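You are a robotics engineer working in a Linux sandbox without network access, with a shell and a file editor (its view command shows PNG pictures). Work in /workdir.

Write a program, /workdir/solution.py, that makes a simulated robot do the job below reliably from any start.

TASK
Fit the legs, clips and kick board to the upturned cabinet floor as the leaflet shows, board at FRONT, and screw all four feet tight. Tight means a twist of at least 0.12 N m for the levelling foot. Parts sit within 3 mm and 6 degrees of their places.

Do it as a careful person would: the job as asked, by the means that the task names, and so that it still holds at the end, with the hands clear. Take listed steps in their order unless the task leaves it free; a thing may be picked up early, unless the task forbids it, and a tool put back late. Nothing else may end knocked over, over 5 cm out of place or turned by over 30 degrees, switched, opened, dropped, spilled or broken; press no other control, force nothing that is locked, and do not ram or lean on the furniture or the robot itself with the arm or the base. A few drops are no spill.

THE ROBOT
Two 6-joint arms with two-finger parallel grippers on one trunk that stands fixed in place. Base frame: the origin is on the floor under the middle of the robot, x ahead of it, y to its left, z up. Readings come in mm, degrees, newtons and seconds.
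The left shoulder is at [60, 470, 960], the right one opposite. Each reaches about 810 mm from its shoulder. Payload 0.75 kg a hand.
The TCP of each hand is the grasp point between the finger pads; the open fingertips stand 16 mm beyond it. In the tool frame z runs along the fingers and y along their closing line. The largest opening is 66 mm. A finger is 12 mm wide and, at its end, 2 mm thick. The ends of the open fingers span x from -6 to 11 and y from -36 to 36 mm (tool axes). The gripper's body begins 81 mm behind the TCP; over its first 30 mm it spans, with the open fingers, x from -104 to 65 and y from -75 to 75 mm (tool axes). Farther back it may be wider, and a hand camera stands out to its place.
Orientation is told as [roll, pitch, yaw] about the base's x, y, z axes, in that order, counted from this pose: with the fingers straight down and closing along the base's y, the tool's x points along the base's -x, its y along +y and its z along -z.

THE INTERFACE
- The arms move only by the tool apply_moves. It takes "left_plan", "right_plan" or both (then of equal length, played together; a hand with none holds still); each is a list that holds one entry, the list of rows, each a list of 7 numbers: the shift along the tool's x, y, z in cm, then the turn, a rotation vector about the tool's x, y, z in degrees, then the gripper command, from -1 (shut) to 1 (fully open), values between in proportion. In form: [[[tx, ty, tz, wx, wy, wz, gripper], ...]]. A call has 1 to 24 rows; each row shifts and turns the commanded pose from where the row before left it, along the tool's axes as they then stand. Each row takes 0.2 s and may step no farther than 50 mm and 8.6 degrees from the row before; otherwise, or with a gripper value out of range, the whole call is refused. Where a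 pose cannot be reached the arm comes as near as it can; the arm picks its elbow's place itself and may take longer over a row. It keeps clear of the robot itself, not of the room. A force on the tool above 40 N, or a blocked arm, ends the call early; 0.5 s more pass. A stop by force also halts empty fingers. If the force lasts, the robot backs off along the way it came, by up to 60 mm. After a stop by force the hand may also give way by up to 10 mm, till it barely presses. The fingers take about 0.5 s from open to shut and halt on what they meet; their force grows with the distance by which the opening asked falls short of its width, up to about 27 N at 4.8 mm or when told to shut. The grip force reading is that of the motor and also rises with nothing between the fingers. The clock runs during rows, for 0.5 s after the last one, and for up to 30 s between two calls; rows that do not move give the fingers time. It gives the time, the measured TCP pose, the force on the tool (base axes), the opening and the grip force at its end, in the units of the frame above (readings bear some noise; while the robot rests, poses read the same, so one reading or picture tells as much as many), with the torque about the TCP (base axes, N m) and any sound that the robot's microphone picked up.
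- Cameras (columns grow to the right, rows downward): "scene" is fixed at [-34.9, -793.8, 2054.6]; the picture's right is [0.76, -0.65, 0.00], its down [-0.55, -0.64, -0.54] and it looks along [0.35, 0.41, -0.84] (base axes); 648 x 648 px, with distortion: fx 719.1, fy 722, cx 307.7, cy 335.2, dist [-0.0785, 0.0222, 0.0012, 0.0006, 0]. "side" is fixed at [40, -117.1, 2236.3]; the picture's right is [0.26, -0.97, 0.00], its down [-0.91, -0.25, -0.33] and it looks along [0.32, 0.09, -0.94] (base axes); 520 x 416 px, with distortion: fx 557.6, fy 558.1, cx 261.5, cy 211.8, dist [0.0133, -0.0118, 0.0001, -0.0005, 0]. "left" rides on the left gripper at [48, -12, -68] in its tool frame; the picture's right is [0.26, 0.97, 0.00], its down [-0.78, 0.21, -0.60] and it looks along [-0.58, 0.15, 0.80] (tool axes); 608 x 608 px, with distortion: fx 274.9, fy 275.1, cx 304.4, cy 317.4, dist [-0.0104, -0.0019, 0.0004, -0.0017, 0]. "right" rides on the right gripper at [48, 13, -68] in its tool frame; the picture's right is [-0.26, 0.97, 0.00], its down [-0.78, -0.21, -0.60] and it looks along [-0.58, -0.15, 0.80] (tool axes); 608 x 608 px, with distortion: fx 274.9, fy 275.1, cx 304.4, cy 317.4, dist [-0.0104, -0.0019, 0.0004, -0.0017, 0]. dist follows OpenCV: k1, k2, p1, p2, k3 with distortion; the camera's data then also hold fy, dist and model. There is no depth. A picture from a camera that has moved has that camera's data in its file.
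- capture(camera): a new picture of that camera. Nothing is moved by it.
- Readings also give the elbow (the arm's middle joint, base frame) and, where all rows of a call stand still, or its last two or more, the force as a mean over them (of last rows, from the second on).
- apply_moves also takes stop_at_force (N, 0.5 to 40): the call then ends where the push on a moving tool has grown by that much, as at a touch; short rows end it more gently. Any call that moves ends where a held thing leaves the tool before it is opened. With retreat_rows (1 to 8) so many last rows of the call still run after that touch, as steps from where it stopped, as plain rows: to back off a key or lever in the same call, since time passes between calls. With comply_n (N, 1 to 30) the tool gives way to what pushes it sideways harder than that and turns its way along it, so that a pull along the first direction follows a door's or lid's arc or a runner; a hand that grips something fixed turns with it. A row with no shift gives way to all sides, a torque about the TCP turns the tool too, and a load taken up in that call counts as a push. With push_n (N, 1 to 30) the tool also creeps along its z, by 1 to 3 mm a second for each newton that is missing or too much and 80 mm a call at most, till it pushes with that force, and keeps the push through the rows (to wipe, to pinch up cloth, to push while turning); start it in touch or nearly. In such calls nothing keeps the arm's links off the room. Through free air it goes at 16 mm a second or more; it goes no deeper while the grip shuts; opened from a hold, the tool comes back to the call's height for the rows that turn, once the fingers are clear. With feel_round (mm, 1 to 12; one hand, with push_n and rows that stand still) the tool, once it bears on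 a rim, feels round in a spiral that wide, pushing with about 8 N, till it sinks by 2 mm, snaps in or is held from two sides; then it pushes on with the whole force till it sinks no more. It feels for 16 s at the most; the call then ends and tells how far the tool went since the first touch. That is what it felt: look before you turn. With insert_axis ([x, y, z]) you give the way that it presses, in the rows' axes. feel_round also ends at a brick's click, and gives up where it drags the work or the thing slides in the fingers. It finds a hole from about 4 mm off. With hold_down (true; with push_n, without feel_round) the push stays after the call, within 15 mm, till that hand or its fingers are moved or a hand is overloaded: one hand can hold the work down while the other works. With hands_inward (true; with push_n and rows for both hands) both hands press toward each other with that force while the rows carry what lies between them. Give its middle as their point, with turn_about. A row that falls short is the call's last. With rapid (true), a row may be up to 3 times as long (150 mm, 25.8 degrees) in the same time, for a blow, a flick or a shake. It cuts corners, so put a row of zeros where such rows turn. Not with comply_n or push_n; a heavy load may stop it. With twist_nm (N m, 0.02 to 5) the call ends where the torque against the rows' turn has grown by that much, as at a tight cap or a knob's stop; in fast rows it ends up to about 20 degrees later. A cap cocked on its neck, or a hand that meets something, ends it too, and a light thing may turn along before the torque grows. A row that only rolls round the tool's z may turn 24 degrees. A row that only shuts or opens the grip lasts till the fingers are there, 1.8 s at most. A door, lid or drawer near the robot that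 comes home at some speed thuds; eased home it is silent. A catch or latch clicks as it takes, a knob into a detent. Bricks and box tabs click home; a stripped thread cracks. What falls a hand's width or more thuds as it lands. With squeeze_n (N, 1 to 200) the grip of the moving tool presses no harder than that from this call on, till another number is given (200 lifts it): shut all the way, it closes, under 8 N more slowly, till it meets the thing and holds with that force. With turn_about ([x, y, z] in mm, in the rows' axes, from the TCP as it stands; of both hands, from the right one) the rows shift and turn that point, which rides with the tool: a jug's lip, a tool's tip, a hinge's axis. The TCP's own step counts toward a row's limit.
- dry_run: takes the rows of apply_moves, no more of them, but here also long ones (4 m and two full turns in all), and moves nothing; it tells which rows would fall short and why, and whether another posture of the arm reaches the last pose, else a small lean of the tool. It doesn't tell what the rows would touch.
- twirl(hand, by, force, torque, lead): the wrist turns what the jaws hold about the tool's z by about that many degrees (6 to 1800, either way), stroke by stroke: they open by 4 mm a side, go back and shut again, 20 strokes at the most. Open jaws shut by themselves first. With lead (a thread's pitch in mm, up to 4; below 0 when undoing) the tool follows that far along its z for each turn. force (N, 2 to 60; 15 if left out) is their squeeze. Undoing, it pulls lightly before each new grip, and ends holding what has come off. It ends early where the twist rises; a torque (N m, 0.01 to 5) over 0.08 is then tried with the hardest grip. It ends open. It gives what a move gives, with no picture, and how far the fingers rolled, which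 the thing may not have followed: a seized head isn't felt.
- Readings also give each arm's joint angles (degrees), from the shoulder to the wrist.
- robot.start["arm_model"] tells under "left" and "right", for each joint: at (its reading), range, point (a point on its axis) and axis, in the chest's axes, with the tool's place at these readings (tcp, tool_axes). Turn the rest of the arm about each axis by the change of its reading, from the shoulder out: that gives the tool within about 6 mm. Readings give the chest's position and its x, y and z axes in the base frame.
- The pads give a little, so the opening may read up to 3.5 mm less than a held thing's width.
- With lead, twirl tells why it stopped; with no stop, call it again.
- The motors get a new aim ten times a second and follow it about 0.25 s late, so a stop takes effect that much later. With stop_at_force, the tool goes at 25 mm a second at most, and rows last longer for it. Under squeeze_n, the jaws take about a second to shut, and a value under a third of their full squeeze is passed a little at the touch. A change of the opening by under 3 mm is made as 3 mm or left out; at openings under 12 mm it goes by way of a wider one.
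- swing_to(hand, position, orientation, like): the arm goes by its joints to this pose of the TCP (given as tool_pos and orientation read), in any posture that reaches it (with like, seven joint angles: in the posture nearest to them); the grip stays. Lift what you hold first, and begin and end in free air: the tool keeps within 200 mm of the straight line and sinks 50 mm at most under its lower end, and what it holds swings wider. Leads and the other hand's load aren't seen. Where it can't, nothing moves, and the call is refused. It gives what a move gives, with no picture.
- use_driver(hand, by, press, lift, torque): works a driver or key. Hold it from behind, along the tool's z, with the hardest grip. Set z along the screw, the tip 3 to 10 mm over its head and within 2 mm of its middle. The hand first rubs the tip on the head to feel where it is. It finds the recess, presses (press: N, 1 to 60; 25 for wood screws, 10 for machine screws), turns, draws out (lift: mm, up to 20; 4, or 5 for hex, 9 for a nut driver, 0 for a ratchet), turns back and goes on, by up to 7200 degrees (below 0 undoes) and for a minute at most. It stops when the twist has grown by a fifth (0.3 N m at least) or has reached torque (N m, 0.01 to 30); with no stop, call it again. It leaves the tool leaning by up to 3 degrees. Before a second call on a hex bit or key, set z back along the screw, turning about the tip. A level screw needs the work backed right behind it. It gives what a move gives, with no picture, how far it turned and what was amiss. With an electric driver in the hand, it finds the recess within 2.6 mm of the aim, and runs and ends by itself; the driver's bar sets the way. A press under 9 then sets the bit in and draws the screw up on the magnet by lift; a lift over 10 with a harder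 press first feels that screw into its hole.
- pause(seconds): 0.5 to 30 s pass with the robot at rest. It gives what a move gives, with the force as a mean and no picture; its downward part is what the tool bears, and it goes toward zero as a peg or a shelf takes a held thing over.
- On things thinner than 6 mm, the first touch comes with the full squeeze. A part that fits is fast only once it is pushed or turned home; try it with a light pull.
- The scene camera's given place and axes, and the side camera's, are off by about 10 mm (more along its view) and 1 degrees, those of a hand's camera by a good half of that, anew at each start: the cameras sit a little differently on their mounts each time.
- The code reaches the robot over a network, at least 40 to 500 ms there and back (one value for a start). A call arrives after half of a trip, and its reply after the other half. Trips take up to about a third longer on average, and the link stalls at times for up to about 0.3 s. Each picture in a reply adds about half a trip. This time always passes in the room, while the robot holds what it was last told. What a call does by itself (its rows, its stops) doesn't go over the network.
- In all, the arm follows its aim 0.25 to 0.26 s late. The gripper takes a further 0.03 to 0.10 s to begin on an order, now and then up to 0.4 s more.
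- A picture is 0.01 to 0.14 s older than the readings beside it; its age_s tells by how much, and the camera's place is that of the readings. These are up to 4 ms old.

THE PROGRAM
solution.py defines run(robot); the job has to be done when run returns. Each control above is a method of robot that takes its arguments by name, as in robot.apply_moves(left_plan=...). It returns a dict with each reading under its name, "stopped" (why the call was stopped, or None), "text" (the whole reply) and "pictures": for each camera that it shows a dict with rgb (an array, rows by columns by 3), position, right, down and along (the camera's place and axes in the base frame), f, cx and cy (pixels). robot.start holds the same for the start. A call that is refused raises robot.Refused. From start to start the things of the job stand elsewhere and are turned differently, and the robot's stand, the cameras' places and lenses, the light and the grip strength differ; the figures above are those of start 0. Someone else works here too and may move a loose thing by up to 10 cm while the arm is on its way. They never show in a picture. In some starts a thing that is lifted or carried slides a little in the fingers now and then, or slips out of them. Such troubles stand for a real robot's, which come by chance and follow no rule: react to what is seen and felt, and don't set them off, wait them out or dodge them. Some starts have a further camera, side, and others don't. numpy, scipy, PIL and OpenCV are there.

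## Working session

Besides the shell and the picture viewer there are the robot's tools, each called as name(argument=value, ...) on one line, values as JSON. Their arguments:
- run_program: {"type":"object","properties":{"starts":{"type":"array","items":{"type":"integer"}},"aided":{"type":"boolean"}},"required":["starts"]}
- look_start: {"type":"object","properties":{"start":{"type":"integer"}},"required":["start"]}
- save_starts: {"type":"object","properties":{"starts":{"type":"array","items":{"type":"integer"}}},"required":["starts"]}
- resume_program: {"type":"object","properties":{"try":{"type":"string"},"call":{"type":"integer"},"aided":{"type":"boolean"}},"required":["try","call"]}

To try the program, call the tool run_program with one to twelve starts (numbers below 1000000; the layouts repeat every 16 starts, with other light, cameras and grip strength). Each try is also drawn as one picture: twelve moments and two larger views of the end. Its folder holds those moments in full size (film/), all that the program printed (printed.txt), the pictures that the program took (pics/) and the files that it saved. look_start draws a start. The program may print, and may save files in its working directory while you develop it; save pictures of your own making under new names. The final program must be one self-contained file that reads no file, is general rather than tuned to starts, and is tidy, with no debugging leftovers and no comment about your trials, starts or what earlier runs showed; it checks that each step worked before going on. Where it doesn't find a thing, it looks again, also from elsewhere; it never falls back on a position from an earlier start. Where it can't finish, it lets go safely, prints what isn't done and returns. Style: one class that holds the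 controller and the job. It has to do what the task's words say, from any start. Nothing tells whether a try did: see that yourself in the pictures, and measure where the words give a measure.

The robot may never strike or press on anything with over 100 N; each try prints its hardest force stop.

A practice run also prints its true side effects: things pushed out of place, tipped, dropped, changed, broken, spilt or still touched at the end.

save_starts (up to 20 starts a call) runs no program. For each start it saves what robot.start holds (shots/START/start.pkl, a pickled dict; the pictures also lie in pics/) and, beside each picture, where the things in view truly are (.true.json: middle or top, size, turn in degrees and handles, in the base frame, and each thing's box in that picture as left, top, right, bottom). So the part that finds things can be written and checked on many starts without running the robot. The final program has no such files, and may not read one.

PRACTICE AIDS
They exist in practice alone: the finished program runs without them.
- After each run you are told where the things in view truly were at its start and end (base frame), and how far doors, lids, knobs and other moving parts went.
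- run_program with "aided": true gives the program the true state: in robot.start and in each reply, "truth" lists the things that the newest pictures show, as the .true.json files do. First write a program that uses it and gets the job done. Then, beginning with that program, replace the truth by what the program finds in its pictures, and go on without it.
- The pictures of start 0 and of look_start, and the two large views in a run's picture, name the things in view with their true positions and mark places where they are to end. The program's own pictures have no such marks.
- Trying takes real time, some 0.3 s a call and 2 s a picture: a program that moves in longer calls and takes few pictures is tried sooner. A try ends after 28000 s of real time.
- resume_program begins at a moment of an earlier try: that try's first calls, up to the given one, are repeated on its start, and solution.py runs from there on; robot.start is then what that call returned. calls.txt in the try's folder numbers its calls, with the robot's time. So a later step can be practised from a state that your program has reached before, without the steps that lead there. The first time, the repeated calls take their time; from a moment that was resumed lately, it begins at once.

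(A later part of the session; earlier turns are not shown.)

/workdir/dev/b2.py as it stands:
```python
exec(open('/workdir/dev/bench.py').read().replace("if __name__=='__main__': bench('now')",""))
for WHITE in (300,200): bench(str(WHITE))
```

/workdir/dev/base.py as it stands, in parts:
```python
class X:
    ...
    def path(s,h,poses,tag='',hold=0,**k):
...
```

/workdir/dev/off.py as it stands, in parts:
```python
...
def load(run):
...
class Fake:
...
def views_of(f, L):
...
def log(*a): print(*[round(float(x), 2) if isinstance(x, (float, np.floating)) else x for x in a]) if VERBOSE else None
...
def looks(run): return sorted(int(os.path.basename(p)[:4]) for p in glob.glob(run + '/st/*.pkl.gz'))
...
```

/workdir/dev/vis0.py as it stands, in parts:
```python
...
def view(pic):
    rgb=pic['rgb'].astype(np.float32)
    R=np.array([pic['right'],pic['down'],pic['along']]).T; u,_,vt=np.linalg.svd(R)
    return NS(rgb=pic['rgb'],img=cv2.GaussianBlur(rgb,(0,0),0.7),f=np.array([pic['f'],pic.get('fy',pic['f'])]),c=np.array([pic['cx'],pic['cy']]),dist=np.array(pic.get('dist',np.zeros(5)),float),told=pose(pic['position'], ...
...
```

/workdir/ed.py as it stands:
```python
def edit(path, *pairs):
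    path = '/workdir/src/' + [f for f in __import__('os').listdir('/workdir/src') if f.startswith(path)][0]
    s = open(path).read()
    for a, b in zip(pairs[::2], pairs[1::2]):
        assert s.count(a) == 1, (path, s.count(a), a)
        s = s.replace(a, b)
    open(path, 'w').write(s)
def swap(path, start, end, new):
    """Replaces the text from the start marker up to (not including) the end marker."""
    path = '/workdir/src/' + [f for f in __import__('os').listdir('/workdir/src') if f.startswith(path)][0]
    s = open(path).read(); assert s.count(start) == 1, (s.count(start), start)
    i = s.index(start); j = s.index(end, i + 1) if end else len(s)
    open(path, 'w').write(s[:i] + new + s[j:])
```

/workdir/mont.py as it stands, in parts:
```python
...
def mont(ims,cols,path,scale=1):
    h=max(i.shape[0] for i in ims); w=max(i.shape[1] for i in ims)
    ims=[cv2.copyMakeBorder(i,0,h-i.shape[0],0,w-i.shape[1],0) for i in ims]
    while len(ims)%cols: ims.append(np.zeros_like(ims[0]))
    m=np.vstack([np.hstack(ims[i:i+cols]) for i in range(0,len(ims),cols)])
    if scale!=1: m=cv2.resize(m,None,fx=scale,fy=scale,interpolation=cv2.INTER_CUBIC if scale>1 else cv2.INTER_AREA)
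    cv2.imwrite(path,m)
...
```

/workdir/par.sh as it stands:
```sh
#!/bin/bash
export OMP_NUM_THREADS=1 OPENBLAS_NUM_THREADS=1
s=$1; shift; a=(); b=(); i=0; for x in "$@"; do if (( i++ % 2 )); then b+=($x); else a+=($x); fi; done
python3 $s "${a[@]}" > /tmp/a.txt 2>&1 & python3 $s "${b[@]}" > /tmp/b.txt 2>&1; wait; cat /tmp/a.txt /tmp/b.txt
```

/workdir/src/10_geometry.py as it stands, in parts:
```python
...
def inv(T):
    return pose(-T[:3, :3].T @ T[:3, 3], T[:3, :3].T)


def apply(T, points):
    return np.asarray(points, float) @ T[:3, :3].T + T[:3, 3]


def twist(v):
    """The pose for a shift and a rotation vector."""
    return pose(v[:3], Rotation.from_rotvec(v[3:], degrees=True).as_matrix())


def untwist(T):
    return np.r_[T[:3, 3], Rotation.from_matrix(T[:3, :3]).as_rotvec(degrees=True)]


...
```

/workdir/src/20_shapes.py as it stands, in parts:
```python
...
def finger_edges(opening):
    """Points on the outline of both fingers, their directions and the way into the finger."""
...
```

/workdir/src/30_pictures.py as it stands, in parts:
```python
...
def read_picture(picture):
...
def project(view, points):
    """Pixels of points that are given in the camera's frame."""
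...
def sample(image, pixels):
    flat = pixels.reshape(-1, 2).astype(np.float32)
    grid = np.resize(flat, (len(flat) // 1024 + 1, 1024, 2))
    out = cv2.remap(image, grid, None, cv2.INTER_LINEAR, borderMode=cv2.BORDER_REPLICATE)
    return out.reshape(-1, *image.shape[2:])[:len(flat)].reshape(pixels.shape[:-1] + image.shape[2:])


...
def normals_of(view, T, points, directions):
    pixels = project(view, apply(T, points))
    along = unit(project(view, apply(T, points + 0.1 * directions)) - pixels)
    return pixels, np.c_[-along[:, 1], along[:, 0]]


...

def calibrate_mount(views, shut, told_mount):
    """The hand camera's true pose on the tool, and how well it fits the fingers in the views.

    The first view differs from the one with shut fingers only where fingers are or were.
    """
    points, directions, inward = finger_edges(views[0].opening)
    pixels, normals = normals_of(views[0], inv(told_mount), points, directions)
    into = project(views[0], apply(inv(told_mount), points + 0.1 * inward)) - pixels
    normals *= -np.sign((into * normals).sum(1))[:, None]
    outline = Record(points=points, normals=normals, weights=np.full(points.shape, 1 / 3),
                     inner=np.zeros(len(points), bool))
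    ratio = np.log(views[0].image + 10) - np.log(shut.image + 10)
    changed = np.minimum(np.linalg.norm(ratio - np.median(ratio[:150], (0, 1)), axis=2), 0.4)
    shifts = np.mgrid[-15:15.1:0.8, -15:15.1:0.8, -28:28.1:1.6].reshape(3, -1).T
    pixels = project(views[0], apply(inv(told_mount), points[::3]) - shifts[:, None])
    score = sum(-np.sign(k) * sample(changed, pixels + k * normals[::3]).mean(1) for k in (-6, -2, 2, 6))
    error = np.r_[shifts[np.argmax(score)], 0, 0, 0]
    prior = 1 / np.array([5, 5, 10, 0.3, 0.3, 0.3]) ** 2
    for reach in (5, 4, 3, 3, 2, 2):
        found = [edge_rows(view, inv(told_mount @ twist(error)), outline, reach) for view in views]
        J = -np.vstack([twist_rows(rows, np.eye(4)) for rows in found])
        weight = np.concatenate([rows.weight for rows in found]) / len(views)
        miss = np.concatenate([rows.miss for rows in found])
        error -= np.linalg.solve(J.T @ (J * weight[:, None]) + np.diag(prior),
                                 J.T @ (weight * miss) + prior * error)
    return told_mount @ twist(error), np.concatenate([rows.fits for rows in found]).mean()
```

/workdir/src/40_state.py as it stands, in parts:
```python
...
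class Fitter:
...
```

```bash
cd /workdir; grep -h mount runs/020_start*/debug.txt | cut -c1-120; cat > dev/u3.py <<'EOF'
exec(open('/workdir/dev/off.py').read())
np.set_printoptions(precision=1, suppress=True, linewidth=200)
for run in sys.argv[1:]:
    ns=looks(run)
    for n in (ns[-1],):
        d=pickle.load(gzip.open(f'{run}/st/{n:04d}.pkl.gz'))[0]
        for a in d['arms']: print(run[-2:],n,a.side[0],a.errors[:3],a.errors[3:9],a.errors[9:12],a.errors[12:18])
EOF
python3 dev/u3.py runs/020_start*
```

```text
[14] mount left [-5.27  3.36 -5.    0.11  0.18 -0.34] 0.95
[26] mount right [ 4.63 -2.57  5.    0.16  0.07  0.31] 0.94
[390] !! stopped: stopped in row 3 (left hand): the torque grew by the amount asked; the commanded pose is now the measu
[396] !! stopped: stopped in row 4 (left hand): the torque grew by the amount asked; the commanded pose is now the measu
[521] !! stopped: stopped in row 8 (right hand): the torque grew by the amount asked; the commanded pose is now the meas
[526] !! stopped: stopped in row 9 (right hand): the torque grew by the amount asked; the commanded pose is now the meas
[621] !! stopped: stopped in row 7 (left hand): the torque grew by the amount asked; the commanded pose is now the measu
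[628] !! stopped: stopped in row 3 (left hand): the torque grew by the amount asked; the commanded pose is now the measu
[705] !! stopped: stopped in row 11 (right hand): the torque grew by the amount asked; the commanded pose is now the mea
[711] !! stopped: stopped in row 3 (right hand): the torque grew by the amount asked; the commanded pose is now the meas
[14] mount left [ 3.58 -2.73 -5.55 -0.01  0.01  0.37] 0.89
[26] mount right [-6.71  3.1  16.04 -0.04 -0.07 -0.05] 0.9
[411] !! stopped: stopped in row 9 (left hand): the torque grew by the amount asked; the commanded pose is now the measu
[422] !! stopped: stopped in row 3 (left hand): the torque grew by the amount asked; the commanded pose is now the measu
[518] !! stopped: stopped in row 3 (right hand): the torque grew by the amount asked; the commanded pose is now the meas
[525] !! stopped: stopped in row 3 (right hand): the torque grew by the amount asked; the commanded pose is now the meas
[603] !! stopped: stopped in row 10 (left hand): the torque grew by the amount asked; the commanded pose is now the meas
[610] !! stopped: stopped in row 3 (left hand): the torque grew by the amount asked; the commanded pose is now the measu
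[690] !! stopped: stopped in row 3 (right hand): the torque grew by the amount asked; the commanded pose is now the meas
[697] !! stopped: stopped in row 3 (right hand): the torque grew by the amount asked; the commanded pose is now the meas
[14] mount left [ 3.03  1.6  11.34  0.06  0.03  0.5 ] 0.87
[26] mount right [-1.07 -0.45  2.77 -0.36  0.12  0.04] 0.91
[394] !! stopped: stopped in row 5 (left hand): the torque grew by the amount asked; the commanded pose is now the measu
[400] !! stopped: stopped in row 5 (left hand): the torque grew by the amount asked; the commanded pose is now the measu
[505] !! stopped: stopped in row 6 (right hand): the torque grew by the amount asked; the commanded pose is now the meas
[517] !! stopped: stopped in row 8 (right hand): the torque grew by the amount asked; the commanded pose is now the meas
[611] !! stopped: stopped in row 7 (left hand): the torque grew by the amount asked; the commanded pose is now the measu
[617] !! stopped: stopped in row 4 (left hand): the torque grew by the amount asked; the commanded pose is now the measu
[704] !! stopped: stopped in row 3 (right hand): the torque grew by the amount asked; the commanded pose is now the meas
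[712] !! stopped: stopped in row 3 (right hand): the torque grew by the amount asked; the commanded pose is now the meas
[14] mount left [-1.5   1.62  4.43 -0.2   0.21 -0.57] 0.91
[26] mount right [ 1.09 -6.39  1.93  0.03  0.04 -0.45] 0.87
[351] !! stopped: stopped in row 9 (left hand): the torque grew by the amount asked; the commanded pose is now the measu
[357] !! stopped: stopped in row 4 (left hand): the torque grew by the amount asked; the commanded pose is now the measu
[464] !! stopped: stopped in row 4 (right hand): the torque grew by the amount asked; the commanded pose is now the meas
[477] !! stopped: stopped in row 5 (right hand): the torque grew by the amount asked; the commanded pose is now the meas
[564] !! stopped: stopped in row 3 (left hand): the torque grew by the amount asked; the commanded pose is now the measu
[571] !! stopped: stopped in row 8 (left hand): the torque grew by the amount asked; the commanded pose is now the measu
[652] !! stopped: stopped in row 10 (right hand): the torque grew by the amount asked; the commanded pose is now the mea
[660] !! stopped: stopped in row 3 (right hand): the torque grew by the amount asked; the commanded pose is now the meas
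[14] mount left [-0.16 -3.73  0.62  0.01 -0.04 -0.33] 0.89
[26] mount right [-1.38 -0.3  -4.88  0.06 -0.07 -0.33] 0.67
[486] !! stopped: stopped in row 5 (left hand): the torque grew by the amount asked; the commanded pose is now the measu
[491] !! stopped: stopped in row 5 (left hand): the torque grew by the amount asked; the commanded pose is now the measu
[622] !! stopped: stopped in row 9 (right hand): the torque grew by the amount asked; the commanded pose is now the meas
[629] !! stopped: stopped in row 9 (right hand): the torque grew by the amount asked; the commanded pose is now the meas
[735] !! stopped: stopped in row 4 (left hand): the torque grew by the amount asked; the commanded pose is now the measu
[744] !! stopped: stopped in row 4 (left hand): the torque grew by the amount asked; the commanded pose is now the measu
[844] !! stopped: stopped in row 19 (right hand): the torque grew by the amount asked; the commanded pose is now the mea
[853] !! stopped: stopped in row 4 (right hand): the torque grew by the amount asked; the commanded pose is now the meas
[14] mount left [ 2.95  1.18 -9.46  0.12  0.34 -0.11] 0.96
[26] mount right [ 2.94  1.66  8.48 -0.29  0.53 -0.24] 0.91
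[497] !! stopped: stopped in row 3 (left hand): the torque grew by the amount asked; the commanded pose is now the measu
[504] !! stopped: stopped in row 3 (left hand): the torque grew by the amount asked; the commanded pose is now the measu
[605] !! stopped: stopped in row 4 (right hand): the torque grew by the amount asked; the commanded pose is now the meas
[612] !! stopped: stopped in row 3 (right hand): the torque grew by the amount asked; the commanded pose is now the meas
[692] !! stopped: stopped in row 10 (left hand): the torque grew by the amount asked; the commanded pose is now the meas
[699] !! stopped: stopped in row 3 (left hand): the torque grew by the amount asked; the commanded pose is now the measu
[783] !! stopped: stopped in row 4 (right hand): the torque grew by the amount asked; the commanded pose is now the meas
[789] !! stopped: stopped in row 4 (right hand): the torque grew by the amount asked; the commanded pose is now the meas
[14] mount left [-1.95 -2.57 -1.83  0.17 -0.05 -0.38] 0.93
[26] mount right [ 2.52  0.64 -6.14 -0.07  0.16  0.18] 0.94
[455] !! stopped: stopped in row 3 (left hand): the torque grew by the amount asked; the commanded pose is now the measu
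[462] !! stopped: stopped in row 3 (left hand): the torque grew by the amount asked; the commanded pose is now the measu
[570] !! stopped: stopped in row 8 (right hand): the torque grew by the amount asked; the commanded pose is now the meas
[576] !! stopped: stopped in row 6 (right hand): the torque grew by the amount asked; the commanded pose is now the meas
[653] !! stopped: stopped in row 5 (left hand): the torque grew by the amount asked; the commanded pose is now the measu
[659] !! stopped: stopped in row 3 (left hand): the torque grew by the amount asked; the commanded pose is now the measu
[741] !! stopped: stopped in row 11 (right hand): the torque grew by the amount asked; the commanded pose is now the mea
[750] !! stopped: stopped in row 4 (right hand): the torque grew by the amount asked; the commanded pose is now the meas
[14] mount left [ 2.28 -4.86 -3.24  0.13  0.14 -0.06] 0.84
[26] mount right [-1.42 -3.38  5.17 -0.11 -0.27  0.07] 0.82
[14] mount left [-3.19  1.23 -8.72  0.35  0.01 -0.08] 0.95
[26] mount right [-0.13 -1.13 -3.45 -0.09  0.33 -0.  ] 0.9
[462] !! stopped: stopped in row 16 (left hand): the torque grew by the amount asked; the commanded pose is now the meas
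[469] !! stopped: stopped in row 3 (left hand): the torque grew by the amount asked; the commanded pose is now the measu
[579] !! stopped: stopped in row 9 (right hand): the torque grew by the amount asked; the commanded pose is now the meas
[586] !! stopped: stopped in row 3 (right hand): the torque grew by the amount asked; the commanded pose is now the meas
[679] !! stopped: stopped in row 6 (left hand): the torque grew by the amount asked; the commanded pose is now the measu
[684] !! stopped: stopped in row 3 (left hand): the torque grew by the amount asked; the commanded pose is now the measu
[14] mount left [ 1.26  6.92 -1.04 -0.04  0.2  -0.04] 0.83
[26] mount right [ 6.85  2.72  8.11 -0.03  0.19  0.13] 0.67
[412] !! stopped: stopped in row 15 (left hand): the torque grew by the amount asked; the commanded pose is now the meas
[417] !! stopped: stopped in row 8 (left hand): the torque grew by the amount asked; the commanded pose is now the measu
[561] !! stopped: stopped in row 4 (right hand): the torque grew by the amount asked; the commanded pose is now the meas
[568] !! stopped: stopped in row 4 (right hand): the torque grew by the amount asked; the commanded pose is now the meas
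[668] !! stopped: stopped in row 10 (left hand): the torque grew by the amount asked; the commanded pose is now the meas
[674] !! stopped: stopped in row 3 (left hand): the torque grew by the amount asked; the commanded pose is now the measu
[755] !! stopped: stopped in row 4 (right hand): the torque grew by the amount asked; the commanded pose is now the meas
[762] !! stopped: stopped in row 7 (right hand): the torque grew by the amount asked; the commanded pose is now the meas
[14] mount left [ 2.25 -3.17 -2.24  0.19 -0.11 -0.06] 0.83
[26] mount right [ -0.27   0.6  -12.17  -0.1   -0.07  -0.1 ] 0.9
[428] !! stopped: stopped in row 8 (left hand): the torque grew by the amount asked; the commanded pose is now the measu
[438] !! stopped: stopped in row 8 (left hand): the torque grew by the amount asked; the commanded pose is now the measu
[563] !! stopped: stopped in row 9 (right hand): the torque grew by the amount asked; the commanded pose is now the meas
[576] !! stopped: stopped in row 3 (right hand): the torque grew by the amount asked; the commanded pose is now the meas
[675] !! stopped: stopped in row 12 (left hand): the torque grew by the amount asked; the commanded pose is now the meas
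[685] !! stopped: stopped in row 7 (left hand): the torque grew by the amount asked; the commanded pose is now the measu
[775] !! stopped: stopped in row 12 (right hand): the torque grew by the amount asked; the commanded pose is now the mea
[782] !! stopped: stopped in row 4 (right hand): the torque grew by the amount asked; the commanded pose is now the meas
[14] mount left [-2.46  0.93 -7.21 -0.19 -0.16  0.29] 0.88
[26] mount right [ 0.2  -3.64 -6.3  -0.03 -0.29  0.21] 0.94
[340] !! stopped: stopped in row 24 (left hand): the torque grew by the amount asked; the commanded pose is now the meas
[346] !! stopped: stopped in row 3 (left hand): the torque grew by the amount asked; the commanded pose is now the measu
[468] !! stopped: stopped in row 12 (right hand): the torque grew by the amount asked; the commanded pose is now the mea
[476] !! stopped: stopped in row 4 (right hand): the torque grew by the amount asked; the commanded pose is now the meas
[560] !! stopped: stopped in row 11 (left hand): the torque grew by the amount asked; the commanded pose is now the meas
[569] !! stopped: stopped in row 4 (left hand): the torque grew by the amount asked; the commanded pose is now the measu
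[649] !! stopped: stopped in row 9 (right hand): the torque grew by the amount asked; the commanded pose is now the meas
[656] !! stopped: stopped in row 3 (right hand): the torque grew by the amount asked; the commanded pose is now the meas
42 720 l [-2.1 -2.4  2. ] [ 0.3  0.2  0.  -1.4 -1.1  0.1] [-0.  -0.2 -0.1] [-0.7 -0.1 -0.4 -0.   0.1 -0. ]
42 720 r [-3.5  0.3  0.5] [ 0.8 -0.1 -0.1 -3.  -0.6  2. ] [ 0.3 -0.4  0. ] [-0.7 -0.3  0.3 -0.   0.2  0.7]
43 706 l [ 4.9 -0.9  2. ] [ 1.   0.3 -0.3 -4.1  0.8 -7.5] [-0.1 -0.1 -0.2] [-1.2 -1.2  0.3  0.1 -0.2  0.8]
43 706 r [-4.1 -5.2  0.7] [-0.2 -0.1  0.5 -0.3 -1.6 -4.5] [ 0.2 -0.5 -0.1] [-1.1  0.1 -0.4 -0.   0.2 -0.5]
44 721 l [ 0.3 -3.   2. ] [ 0.5 -0.1  0.3 -1.1  2.1 -2.5] [ 0.3 -0.3  0.1] [-0.8 -0.4  0.8 -0.1  0.2 -0.4]
44 721 r [-6.1 -6.6  0.9] [-0.2 -0.1  0.4  1.6 -0.5  0.2] [ 0.2 -0.5 -0.2] [-1.2 -0.2 -0.2 -0.  -0.3  0.6]
45 669 l [-8.4 -4.5  3.1] [ 0.9  0.5 -0.6 -0.   2.1 -0. ] [ 0.1  0.  -0.2] [-0.1 -0.7  1.1 -0.1 -0.2  0.1]
45 669 r [-0.8 -9.   0.3] [ 0.1 -0.2  0.3  2.7 -0.6 -2. ] [ 0.1 -0.4  0. ] [-0.9  0.3  0.2 -0.  -0.2 -0.1]
46 951 l [-6.9  0.1  1.8] [0.2 0.1 0.2 1.3 0.  2.2] [ 0.2 -0.4 -0.1] [-0.3  0.1 -0.4  0.1 -0.1  0.2]
46 951 r [-0.5  0.2  2.4] [ 0.6  0.1  0.4  0.2 -1.5  0.4] [ 0.1 -0.3 -0.1] [-2.3  1.1  4.2  0.4  0.1  0.1]
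47 798 l [-10.4   4.1   4. ] [ 0.8  0.5 -0.1  1.9  1.1  1.9] [ 0.1  0.  -0.2] [-0.9 -0.3  0.7 -0.3  0.1  0.2]
47 798 r [3.3 4.  1.4] [ 1.   0.1 -0.3  1.2 -0.5 -1.2] [ 0.1 -0.4  0.1] [ 1.1  3.4 -4.9  0.  -0.2 -0.1]
48 759 l [-8.4 -0.6 -0.7] [ 0.5  0.1 -0.4 -1.2 -0.4 -0.5] [ 0.1 -0.4  0. ] [-0.3 -0.4  0.1  0.1  0.1 -0.1]
48 759 r [-3.3 -3.7 -0.2] [ 0.1  0.1 -0.   0.7 -0.9 -1.5] [ 0.  -0.4 -0.2] [-0.5  0.1 -1.5 -0.2 -0.   0.7]
49 88 l [7.8 2.9 1. ] [-0.7  0.5 -0.2  2.5 -0.4 -2.7] [ 0.  -0.3 -0.3] [ 0.2 -0.9 -0.5  0.  -0.  -0.6]
49 88 r [6.5 0.8 5.8] [-0.9  0.4 -1.1  2.3  0.6  1.7] [0.4 0.1 0.4] [  6.3   0.8 -17.3  -0.2  -0.1   0.4]
50 709 l [-2.6 -0.3  4.4] [ 0.1  0.5 -0.1  2.4  0.9 -2. ] [0.  0.1 0.1] [-0.4  0.8 -0.4 -0.   0.1 -0.4]
50 709 r [1.9 2.6 1.7] [ 1.1  0.1 -0.  -1.2 -1.   1.1] [ 0.  -0.1 -0.2] [-0.4 -0.5  1.1 -0.4 -0.3  0.3]
51 771 l [ 2.5 -2.4  2.1] [ 0.6  0.6 -0.4 -0.6 -0.9 -1.4] [-0.  -0.2 -0.1] [-0.1  0.6 -0.5 -0.1  0.  -0.4]
51 771 r [-1.  -1.5  0.5] [ 0.4 -0.1 -0.2 -0.9 -3.4 -0.9] [ 0.2  0.  -0.3] [ 1.  -0.3 -5.2 -0.2  0.2 -0.1]
52 816 l [ 0.3 -1.4  0.6] [ 0.   0.4 -0.3  1.7  1.5  0.7] [ 0.  -0.3 -0.1] [-0.2 -0.1 -0.6  0.3  0.   0.7]
52 816 r [7.3 0.9 1.7] [ 1.2  0.5 -0.3 -2.2  1.4  1.2] [ 0.  -0.2 -0.2] [-0.8 -0.3  0.5  0.  -0.1  1.2]
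53 665 l [ 1.3 -1.   2.7] [ 0.6  0.3 -0.2 -1.9  0.8 -0. ] [-0.  -0.1 -0.2] [-0.1 -0.2  1.4 -0.  -0.2  0.1]
53 665 r [-4.1 -4.3  0.4] [-0.2  0.2 -0.1  0.6 -0.9 -0.3] [ 0.2 -0.5 -0.1] [-0.8 -0.1 -0.6  0.4 -0.2  0.9]
```

```bash
cd /workdir; cat > dev/m1.py <<'EOF'
exec(open('/workdir/dev/off.py').read())
def calib_views(run):
    L=load(run)[:27]; f=Fitter(Fake(L)); V=views_of(f,L); return f,V
def fingers_on(view,mount,S=1.3,txt=''):
    im=(255*(view.image[...,::-1]/255.)**0.6).astype(np.uint8); im=cv2.resize(im,None,fx=S,fy=S,interpolation=cv2.INTER_CUBIC)
    for p in project(view,apply(inv(mount),finger_edges(view.opening)[0])): cv2.circle(im,tuple(np.round(((p+.5)*S-.5)*8).astype(int).tolist()),7,(0,255,0),-1,cv2.LINE_AA,3)
    im=im[int(200*S):]; cv2.putText(im,txt,(5,22),0,0.7,(0,255,255),2); return im
if __name__=='__main__':
    ims=[]
    for a in sys.argv[1:]:
        run,side=a.split(':'); f,V=calib_views('runs/'+run); arm=f.arms[side=='r']; v=V[arm.side]
        m,share=calibrate_mount([v[0]]+v[2:5],v[1],arm.told_mount); print(a,[x.opening for x in v],untwist(inv(arm.told_mount)@m),share)
        ims+=[fingers_on(v[k],m,txt=a) for k in (0,1)]
    mont(ims,2,'v/a.png',1)
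EOF
python3 dev/m1.py 020_start49:r 020_start47:r
```

```text
020_start49:r [66.0, 0.0, 66.0, 66.0, 66.0] [-1.42 -3.38  5.17 -0.11 -0.27  0.07] 0.8198529411764706
020_start47:r [66.0, 0.0, 66.0, 66.0, 66.0] [ 2.94  1.66  8.48 -0.29  0.53 -0.24] 0.90625
```

View /workdir/v/a.png

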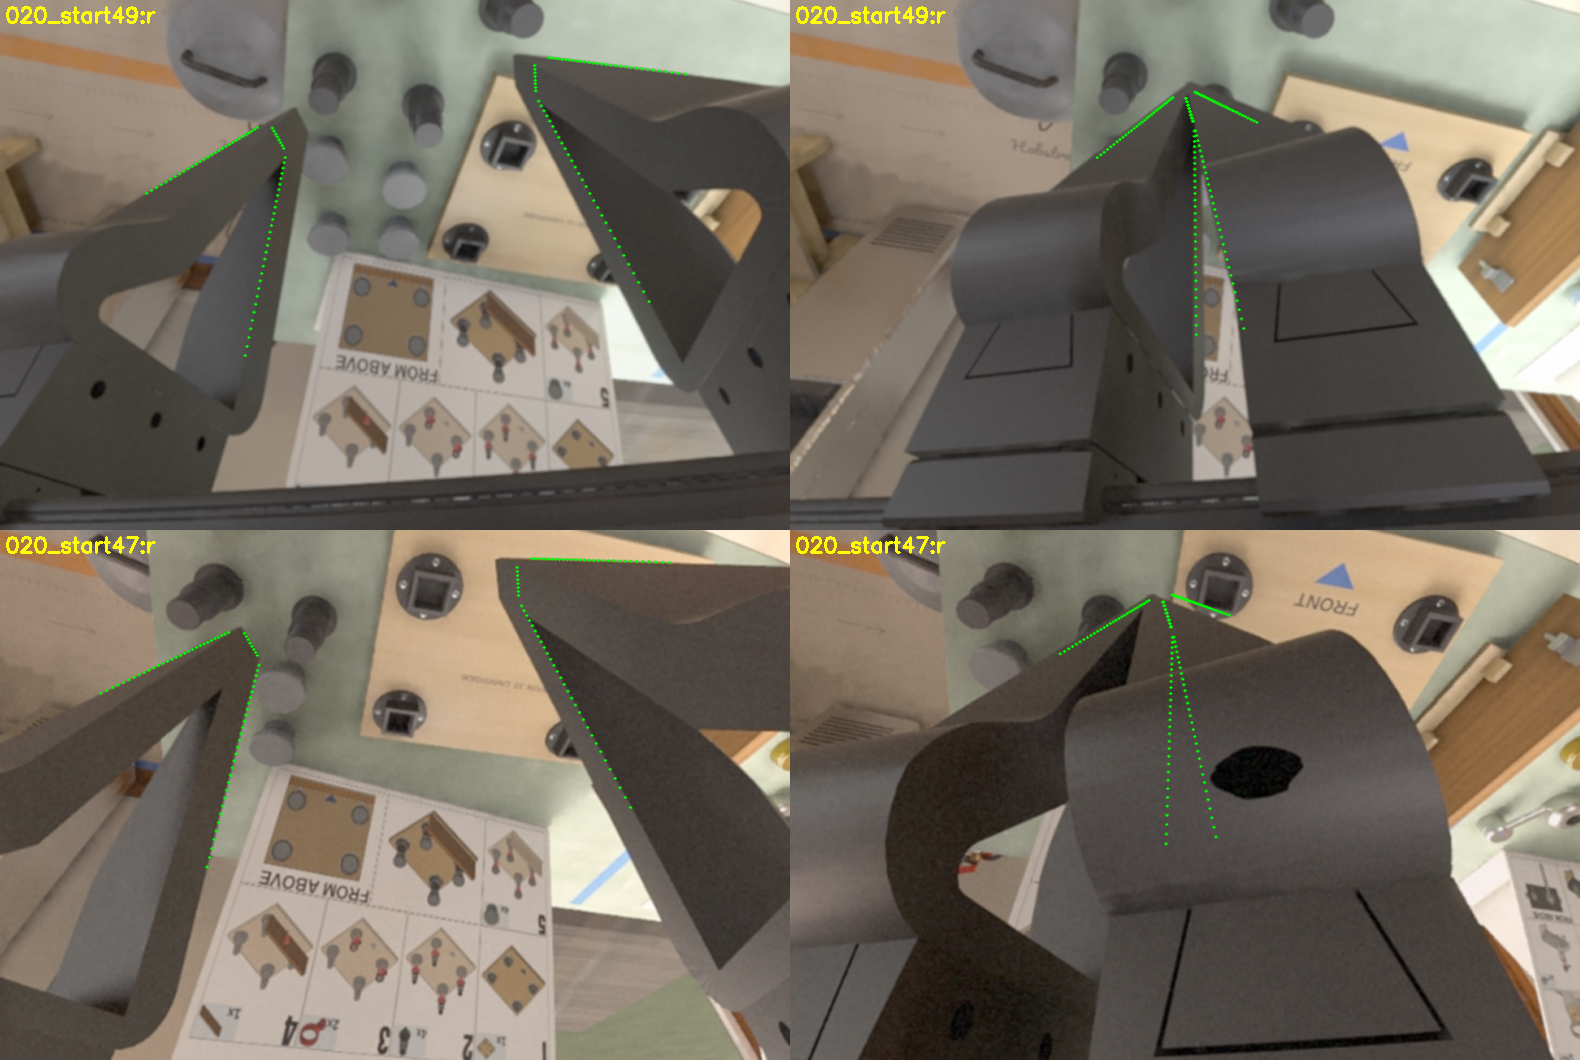

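```bash
cd /workdir; ls runs | tr '\n' ' '; cat > dev/m2.py <<'EOF'
exec(open('/workdir/dev/off.py').read())
out={}
for run in sorted(glob.glob('runs/0*')):
    try:
        L=pickle.load(open(run+'/log.pkl','rb'))
    except Exception: continue
    if L[0]['reply'].get('time',1)>0.5: continue
    caps=[n for n,e in enumerate(L) if e.get('name')=='capture']
    if len(caps)<10: continue
    L=L[:caps[9]+1]
    files={c:sorted(glob.glob(run+f'/pics/*_{c}.png'),key=lambda f:int(os.path.basename(f).split('_')[0])) for c in ('left','right')}
    for e in L:
        for c,p in e.get('reply',{}).get('pictures',{}).items():
            if c in files: p['rgb']=cv2.imread(files[c].pop(0))[...,::-1].copy()
    f=Fitter(Fake(L)); V=views_of(f,L)
    ns=looks(run); end=pickle.load(gzip.open(f'{run}/st/{ns[-1]:04d}.pkl.gz'))[0] if ns else None
    for k,arm in enumerate(f.arms):
        v=V[arm.side]
        if [round(x.opening) for x in v]!=[66,0,66,66,66]: print(run,arm.side,[x.opening for x in v]); continue
        first=read_picture(L[0]['reply']['pictures'][arm.side]); first.opening=66.
        for x in v+[first]: x.image=x.image.astype(np.float16)
        ref=None if end is None else untwist(inv(arm.told_mount)@twist(end['arms'][k].errors[12:18]*(1,1,1,0,0,0))@end['arms'][k].mount)
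        out[run[5:]+':'+arm.side[0]]=dict(views=[v[0]]+v[2:],shut=v[1],first=first,told=arm.told_mount,ref=ref,n=ns[-1] if ns else 0)
pickle.dump(out,open('/tmp/calib.pkl','wb')); print(len(out))
EOF
python3 dev/m2.py; ls -la /tmp/calib.pkl; free -g | head -2
```

```text
002_start0 003_start0 004_start0 005_start0 006_start0 006_start10 006_start12 006_start4 007_start1 007_start11 007_start13 007_start14 007_start15 007_start2 007_start3 007_start5 007_start6 007_start7 007_start8 007_start9 008_start0 009_start0 010_start0 011_start0 012_start0 013_start0 014_start0 015_start0 015_start1 015_start2 015_start3 016_start20 016_start21 017_start20 017_start3 018_start22 018_start23 018_start24 018_start25 018_start26 018_start27 018_start28 018_start29 018_start30 018_start31 018_start32 018_start33 019_start34 019_start35 019_start36 019_start37 019_start38 019_start39 019_start40 019_start41 020_start42 020_start43 020_start44 020_start45 020_start46 020_start47 020_start48 020_start49 020_start50 020_start51 020_start52 020_start53                total        used        free      shared  buff/cache   available
Mem:               3           0           2           0           0           3Traceback (most recent call last):
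  File "/workdir/dev/m2.py", line 7, in <module>
    if L[0]['reply'].get('time',1)>0.5: continue
       ~~~~^^^^^^^^^
TypeError: tuple indices must be integers or slices, not str
ls: cannot access '/tmp/calib.pkl': No such file or directory
```

```bash
cd /workdir; cat > dev/m2.py <<'EOF'
exec(open('/workdir/dev/off.py').read())
out={}
for run in sorted(glob.glob('runs/0*')):
    if run<'runs/007': continue
    try: L=pickle.load(open(run+'/log.pkl','rb'))
    except Exception: continue
    if L[0]['reply'].get('time',1)>0.5: continue
    caps=[n for n,e in enumerate(L) if e.get('name')=='capture']
    if len(caps)<10: continue
    L=L[:caps[9]+1]; P={'left':[],'right':[]}
    files={c:sorted(glob.glob(run+f'/pics/*_{c}.png'),key=lambda f:int(os.path.basename(f).split('_')[0])) for c in ('left','right')}
    for e in L:
        if 'left_width' in e.get('reply',{}): rd=e['reply']
        for c,p in e.get('reply',{}).get('pictures',{}).items():
            if c in files: p['file']=files[c].pop(0); p['opening']=rd[c+'_width']; P[c].append(dict(p)); p['rgb']=np.zeros((9,9,3))
    f=Fitter(Fake(L))
    ns=looks(run); end=pickle.load(gzip.open(f'{run}/st/{ns[-1]:04d}.pkl.gz'))[0] if ns else None
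    for k,arm in enumerate(f.arms):
        v=P[arm.side]
        if [round(x['opening']) for x in v]!=[66,66,0,66,66,66]: print(run,arm.side,[x['opening'] for x in v]); continue
        ref=None if end is None else untwist(inv(arm.told_mount)@twist(end['arms'][k].errors[12:18]*(1,1,1,0,0,0))@end['arms'][k].mount)
        out[run[5:]+':'+arm.side[0]]=dict(pics=v,told=arm.told_mount,ref=ref,n=ns[-1] if ns else 0)
pickle.dump(out,open('/workdir/calib.pkl','wb')); print(len(out))
EOF
python3 dev/m2.py; cat > dev/m3.py <<'EOF'
exec(open('/workdir/dev/off.py').read())
C=pickle.load(open('/workdir/calib.pkl','rb'))
def views(key):
    out=[]
    for p in C[key]['pics']:
        v=read_picture(dict(p,rgb=cv2.imread(p['file'])[...,::-1])); v.opening=p['opening']; out.append(v)
    return out[1:2]+out[3:]+out[:1],out[2]
if __name__=='__main__' and 'MAPS' in os.environ:
    ims=[]
    for key in sys.argv[1:]:
        V,shut=views(key); lg=np.log(np.array([v.image for v in V])+10); light=lg.mean(3); hue=lg-light[...,None]
        maps=[(light.mean(0)-3.5)/2, light.std(0)*2, np.linalg.norm(hue.std(0),axis=-1)*5, np.linalg.norm(hue,axis=-1).max(0)*2]
        ims+=[cv2.cvtColor((m[180:].clip(0,1)*255).astype(np.uint8),cv2.COLOR_GRAY2BGR) for m in maps]
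    mont(ims,4,'v/a.png',0.65)
EOF
MAPS=1 python3 dev/m3.py 020_start49:r 020_start47:r 020_start46:r 020_start51:r 020_start49:l
```

```text
runs/008_start0 left [66.0, 66.0, 0.0, 66.0, 66.0]
runs/008_start0 right [66.0, 66.0, 0.0, 66.0, 66.0, 54.0, 54.0]
102
```

View /workdir/v/a.png

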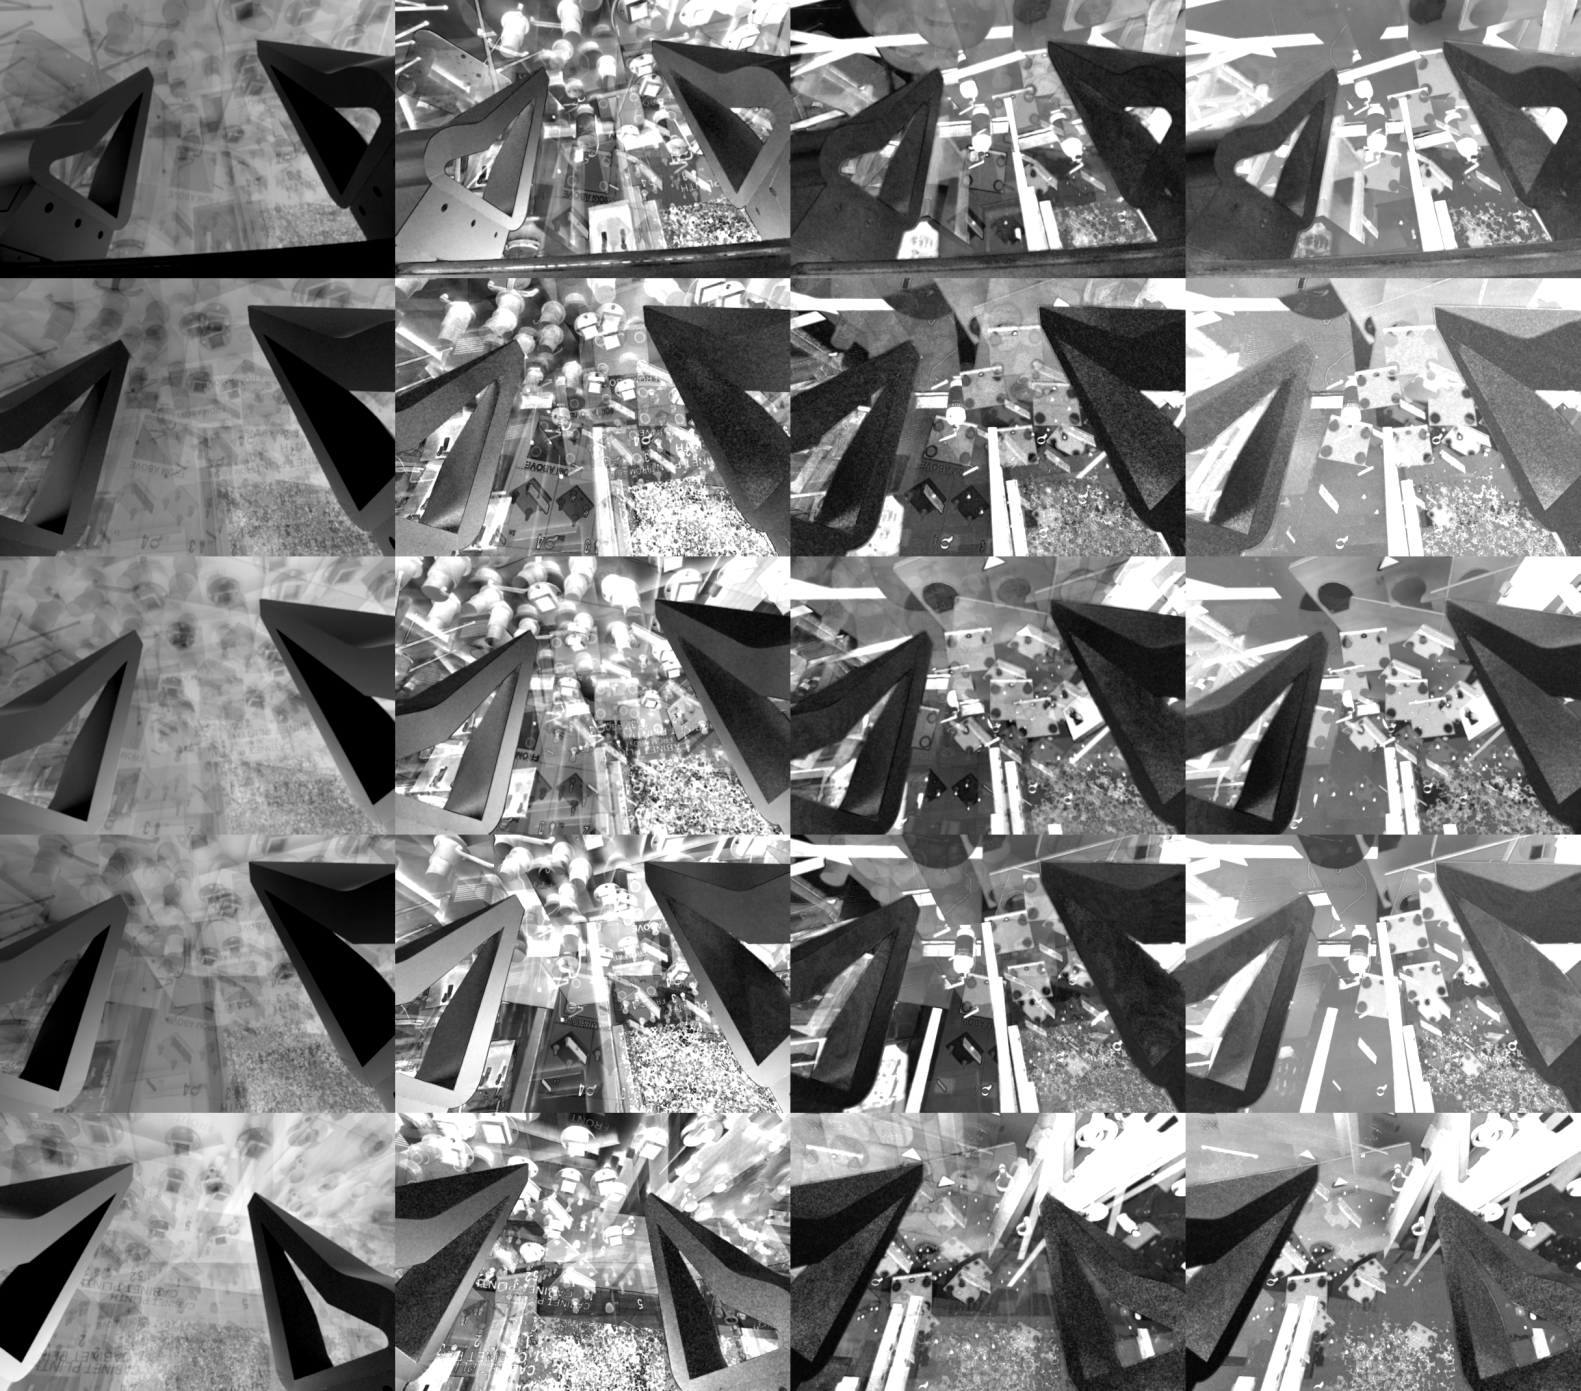

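```bash
cd /workdir; cat > /tmp/e.py <<'EOF'
from ed import *
swap('30', "def calibrate_mount(", "    prior = 1 / np.array", '''def calibrate_mount(views, told_mount):
    """The hand camera's true pose on the tool, and how well it fits the fingers in the views.

    The fingers are where the views are dark and all have the same hue.
    """
    points, directions, inward = finger_edges(views[0].opening)
    pixels, normals = normals_of(views[0], inv(told_mount), points, directions)
    into = project(views[0], apply(inv(told_mount), points + 0.1 * inward)) - pixels
    normals *= -np.sign((into * normals).sum(1))[:, None]
    outline = Record(points=points, normals=normals, weights=np.full(points.shape, 1 / 3),
                     inner=np.zeros(len(points), bool))
    levels = np.log([view.image + 10 for view in views])
    varying = np.linalg.norm((levels - levels.mean(3, keepdims=True)).std(0), axis=2)
    background = np.log(varying.clip(LO, HI)) + WL * levels.mean((0, 3)).clip(L0, L1)
    shifts = np.mgrid[-15:15.1:0.8, -15:15.1:0.8, -28:28.1:1.6].reshape(3, -1).T
    pixels = project(views[0], apply(inv(told_mount), points[::3]) - shifts[:, None])
    score = sum(np.sign(k) * sample(background, pixels + k * normals[::3]).mean(1) for k in (-5, -2, 2, 5))
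    error = np.r_[shifts[np.argmax(score)], 0, 0, 0]
    global DEBUG; DEBUG = (shifts, score)
''')
EOF
PYTHONPATH=/workdir python3 /tmp/e.py; cat > dev/m4.py <<'EOF'
exec(open('/workdir/dev/m3.py').read())
keys=sorted(C); part=int(sys.argv[1]); 
SET=[(0.03,0.12,0,4,5),(0.03,0.12,1,4.2,4.9),(0.04,0.1,1.5,4.3,4.8),(1,1,1,4.2,4.9)]
for key in keys[part::2]:
    V,shut=views(key); out=''
    for LO,HI,WL,L0,L1 in SET:
        m,share=calibrate_mount(V,C[key]['told']); e=untwist(inv(C[key]['told'])@m)[:3]; sh,sc=DEBUG
        far=np.linalg.norm((sh-e)/(1,1,2),axis=1)>3
        out+=f'| {e.round(1)} c{np.linalg.norm(sh[sc.argmax()]-e):.1f} s{share:.2f} m{sc[far].max()/sc.max():.2f} '
    r=C[key]['ref']; print(key[:3]+key[9:],None if r is None else r[:3].round(1),out,flush=True)
EOF
time ./par.sh dev/m4.py 0 1 > /tmp/m4.txt; sed -E 's/ +/ /g' /tmp/m4.txt | sort | cut -c1-200 | head -30
```

```text
00711:l None | [ -7.2 -1.8 -14.7] c1.6 s0.90 m0.85 | [ -7.2 -1.8 -14.7] c1.6 s0.90 m0.83 | [ -7.2 -1.8 -14.7] c1.6 s0.90 m0.80 | [ -7.2 -1.8 -14.7] c1.2 s0.90 m0.79 
00711:r None | [ 2.8 -0.2 -2.1] c1.4 s0.91 m0.93 | [ 2.8 -0.2 -2.1] c1.5 s0.91 m0.90 | [ 2.8 -0.2 -2.1] c1.5 s0.91 m0.87 | [ 2.8 -0.2 -2.1] c1.5 s0.91 m0.86 
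00713:l None | [4. 0.9 6.1] c2.9 s0.89 m0.97 | [4. 0.9 6.1] c1.1 s0.89 m0.85 | [4. 0.9 6.1] c1.1 s0.89 m0.82 | [4. 0.9 6.1] c1.5 s0.89 m0.87 
00713:r None | [-0.5 -0.7 -5. ] c1.3 s0.84 m0.79 | [-0.5 -0.7 -5. ] c1.3 s0.84 m0.79 | [-0.5 -0.7 -5. ] c1.3 s0.84 m0.81 | [-0.5 -0.7 -5. ] c2.4 s0.84 m0.88 
00714:l None | [ -0.6 0.4 -12. ] c2.0 s0.95 m0.86 | [ -0.6 0.4 -12. ] c0.9 s0.95 m0.86 | [ -0.6 0.4 -12. ] c0.9 s0.95 m0.84 | [ -0.6 0.4 -12. ] c1.8 s0.95 m0.83 
00714:r None | [-2. 0.9 -9.2] c2.6 s0.90 m0.96 | [-2. 0.9 -9.2] c2.6 s0.90 m0.92 | [-2. 0.9 -9.2] c0.9 s0.90 m0.89 | [-2. 0.9 -9.2] c1.1 s0.90 m0.84 
00715:l None | [-0.7 -3.7 -4.2] c2.2 s0.92 m0.85 | [-0.7 -3.7 -4.2] c2.1 s0.92 m0.82 | [-0.7 -3.7 -4.2] c2.1 s0.92 m0.80 | [-0.7 -3.7 -4.2] c0.3 s0.92 m0.85 
00715:r None | [-2.9 -2.7 -5.6] c1.6 s0.91 m0.82 | [-2.9 -2.7 -5.6] c1.6 s0.91 m0.79 | [-2.9 -2.7 -5.5] c0.5 s0.91 m0.74 | [-2.9 -2.7 -5.5] c0.5 s0.91 m0.79 
0071:l None | [4.1 0.4 0.4] c0.4 s0.88 m0.86 | [4.1 0.4 0.4] c0.4 s0.88 m0.75 | [4.1 0.4 0.4] c0.4 s0.88 m0.75 | [4.1 0.4 0.4] c2.2 s0.88 m0.83 
0071:r None | [-0.7 -0.5 -1.5] c0.8 s0.91 m0.74 | [-0.7 -0.5 -1.5] c0.8 s0.91 m0.72 | [-0.7 -0.5 -1.5] c0.8 s0.91 m0.74 | [-0.7 -0.5 -1.5] c1.1 s0.91 m0.73 
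0072:l None | [-0.9 7.2 3.1] c2.9 s0.95 m0.88 | [-0.9 7.2 3.1] c1.1 s0.95 m0.78 | [-0.9 7.2 3.1] c1.1 s0.95 m0.74 | [-0.9 7.2 3.1] c0.8 s0.95 m0.88 
0072:r None | [-0.6 -4.6 -0.2] c1.0 s0.87 m0.77 | [-0.6 -4.6 -0.2] c1.0 s0.87 m0.76 | [-0.6 -4.6 -0.2] c1.0 s0.87 m0.74 | [-0.6 -4.6 -0.2] c1.0 s0.87 m0.81 
0073:l None | [-2.4 9.4 1.2] c3.1 s0.93 m0.93 | [-2.4 9.4 1.2] c1.3 s0.93 m0.84 | [-2.4 9.4 1.2] c1.3 s0.93 m0.82 | [-2.4 9.4 1.2] c1.3 s0.93 m0.87 
0073:r None | [ 1.5 -6. -3.7] c0.7 s0.91 m0.78 | [ 1.5 -6. -3.7] c0.7 s0.91 m0.75 | [ 1.5 -6. -3.7] c0.7 s0.91 m0.72 | [ 1.5 -6. -3.7] c0.9 s0.91 m0.72 
0075:l None | [-5.5 -8.6 15.8] c1.3 s0.88 m0.74 | [-5.5 -8.6 15.8] c1.3 s0.88 m0.71 | [-5.5 -8.6 15.8] c1.3 s0.88 m0.70 | [-5.5 -8.6 15.8] c1.0 s0.88 m0.87 
0075:r None | [ 1.1 1.6 -3.3] c1.1 s0.92 m0.75 | [ 1.1 1.6 -3.3] c1.1 s0.92 m0.71 | [ 1.1 1.6 -3.3] c1.1 s0.92 m0.67 | [ 1.1 1.5 -3.3] c0.7 s0.92 m0.71 
0076:l None | [ 2. -2.9 -4.5] c2.3 s0.95 m0.98 | [ 2. -2.9 -4.5] c2.3 s0.95 m0.87 | [ 2. -2.9 -4.5] c0.8 s0.95 m0.81 | [ 2. -2.9 -4.5] c0.8 s0.95 m0.83 
0076:r None | [ 2.4 -4.7 8.6] c0.8 s0.90 m0.66 | [ 2.4 -4.7 8.6] c0.8 s0.90 m0.69 | [ 2.4 -4.7 8.6] c0.8 s0.90 m0.70 | [ 2.4 -4.7 8.6] c0.3 s0.90 m0.77 
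0077:l None | [-0.6 1.9 -4. ] c1.9 s0.89 m0.87 | [-0.6 1.9 -4. ] c1.9 s0.89 m0.77 | [-0.6 1.9 -4. ] c1.9 s0.89 m0.75 | [-0.6 1.9 -4. ] c0.1 s0.89 m0.81 
0077:r None | [ 0.7 -4.8 -7.5] c0.8 s0.87 m0.80 | [ 0.7 -4.8 -7.4] c0.7 s0.87 m0.77 | [ 0.7 -4.8 -7.4] c0.7 s0.87 m0.77 | [ 0.7 -4.8 -7.4] c1.4 s0.87 m0.88 
0078:l None | [ -1.7 4.3 -11.2] c4.3 s0.87 m0.91 | [ -1.7 4.3 -11.2] c2.5 s0.87 m0.81 | [ -1.7 4.3 -11.2] c0.8 s0.87 m0.78 | [ -1.7 4.3 -11.2] c0.8 s0.87 m0.90 
0078:r None | [-3.2 -7. 0.4] c2.6 s0.90 m0.88 | [-3.2 -7. 0.4] c1.1 s0.90 m0.84 | [-3.2 -7. 0.4] c1.1 s0.90 m0.82 | [-3.2 -7. 0.4] c1.4 s0.90 m0.76 
0079:l None | [-1. -1.2 18.3] c1.7 s0.89 m0.99 | [-1. -1.2 18.3] c0.5 s0.89 m0.85 | [-1. -1.2 18.3] c0.5 s0.89 m0.78 | [-1. -1.2 18.3] c1.7 s0.89 m0.83 
0079:r None | [ 4.6 -1.7 4. ] c0.7 s0.92 m0.75 | [ 4.6 -1.7 4. ] c0.7 s0.92 m0.74 | [ 4.6 -1.7 4. ] c0.7 s0.92 m0.74 | [ 4.6 -1.7 4. ] c0.4 s0.92 m0.83 
0140:l [-1.5 -5.5 1.1] | [-1.2 -6.2 0.6] c2.5 s0.88 m0.91 | [-1.2 -6.2 0.6] c1.0 s0.88 m0.78 | [-1.2 -6.2 0.6] c1.0 s0.88 m0.78 | [ 2.7 -8. 7.6] c1.7 s0.90 m0.98 
0140:r [2.1 4.1 0.2] | [2.1 3.2 0.5] c2.0 s0.92 m0.75 | [2.1 3.2 0.5] c2.0 s0.92 m0.75 | [2.1 3.2 0.5] c2.0 s0.92 m0.78 | [2.1 3.2 0.5] c0.6 s0.92 m0.81 
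0150:l [-2. -5.8 1.2] | [-1.2 -6.2 0.6] c2.5 s0.88 m0.90 | [-1.2 -6.2 0.6] c1.0 s0.88 m0.78 | [-1.2 -6.2 0.6] c1.0 s0.88 m0.79 | [ 2.6 -8. 7.6] c1.7 s0.89 m0.97 
0150:r [2.3 4. 0.7] | [2.1 3.2 0.5] c2.0 s0.92 m0.73 | [2.1 3.2 0.5] c2.0 s0.92 m0.75 | [2.1 3.2 0.5] c0.6 s0.92 m0.78 | [2.1 3.2 0.5] c0.6 s0.92 m0.83 
0151:l [ 4.3 -0.3 0.9] | [4.2 0.4 0.5] c2.2 s0.83 m0.83 | [4.2 0.4 0.5] c0.4 s0.83 m0.74 | [4.2 0.4 0.5] c0.4 s0.83 m0.77 | [4.2 0.4 0.5] c2.1 s0.83 m0.89 
0151:r [-0.7 -0.3 -1.9] | [-0.6 -0.5 -1.5] c0.7 s0.88 m0.78 | [-0.6 -0.5 -1.5] c0.7 s0.88 m0.72 | [-0.6 -0.5 -1.5] c0.7 s0.88 m0.70 | [-0.6 -0.5 -1.5] c0.7 s0.88 m0.74 
real	3m34.345s
user	6m23.479s
sys	0m24.356s
```

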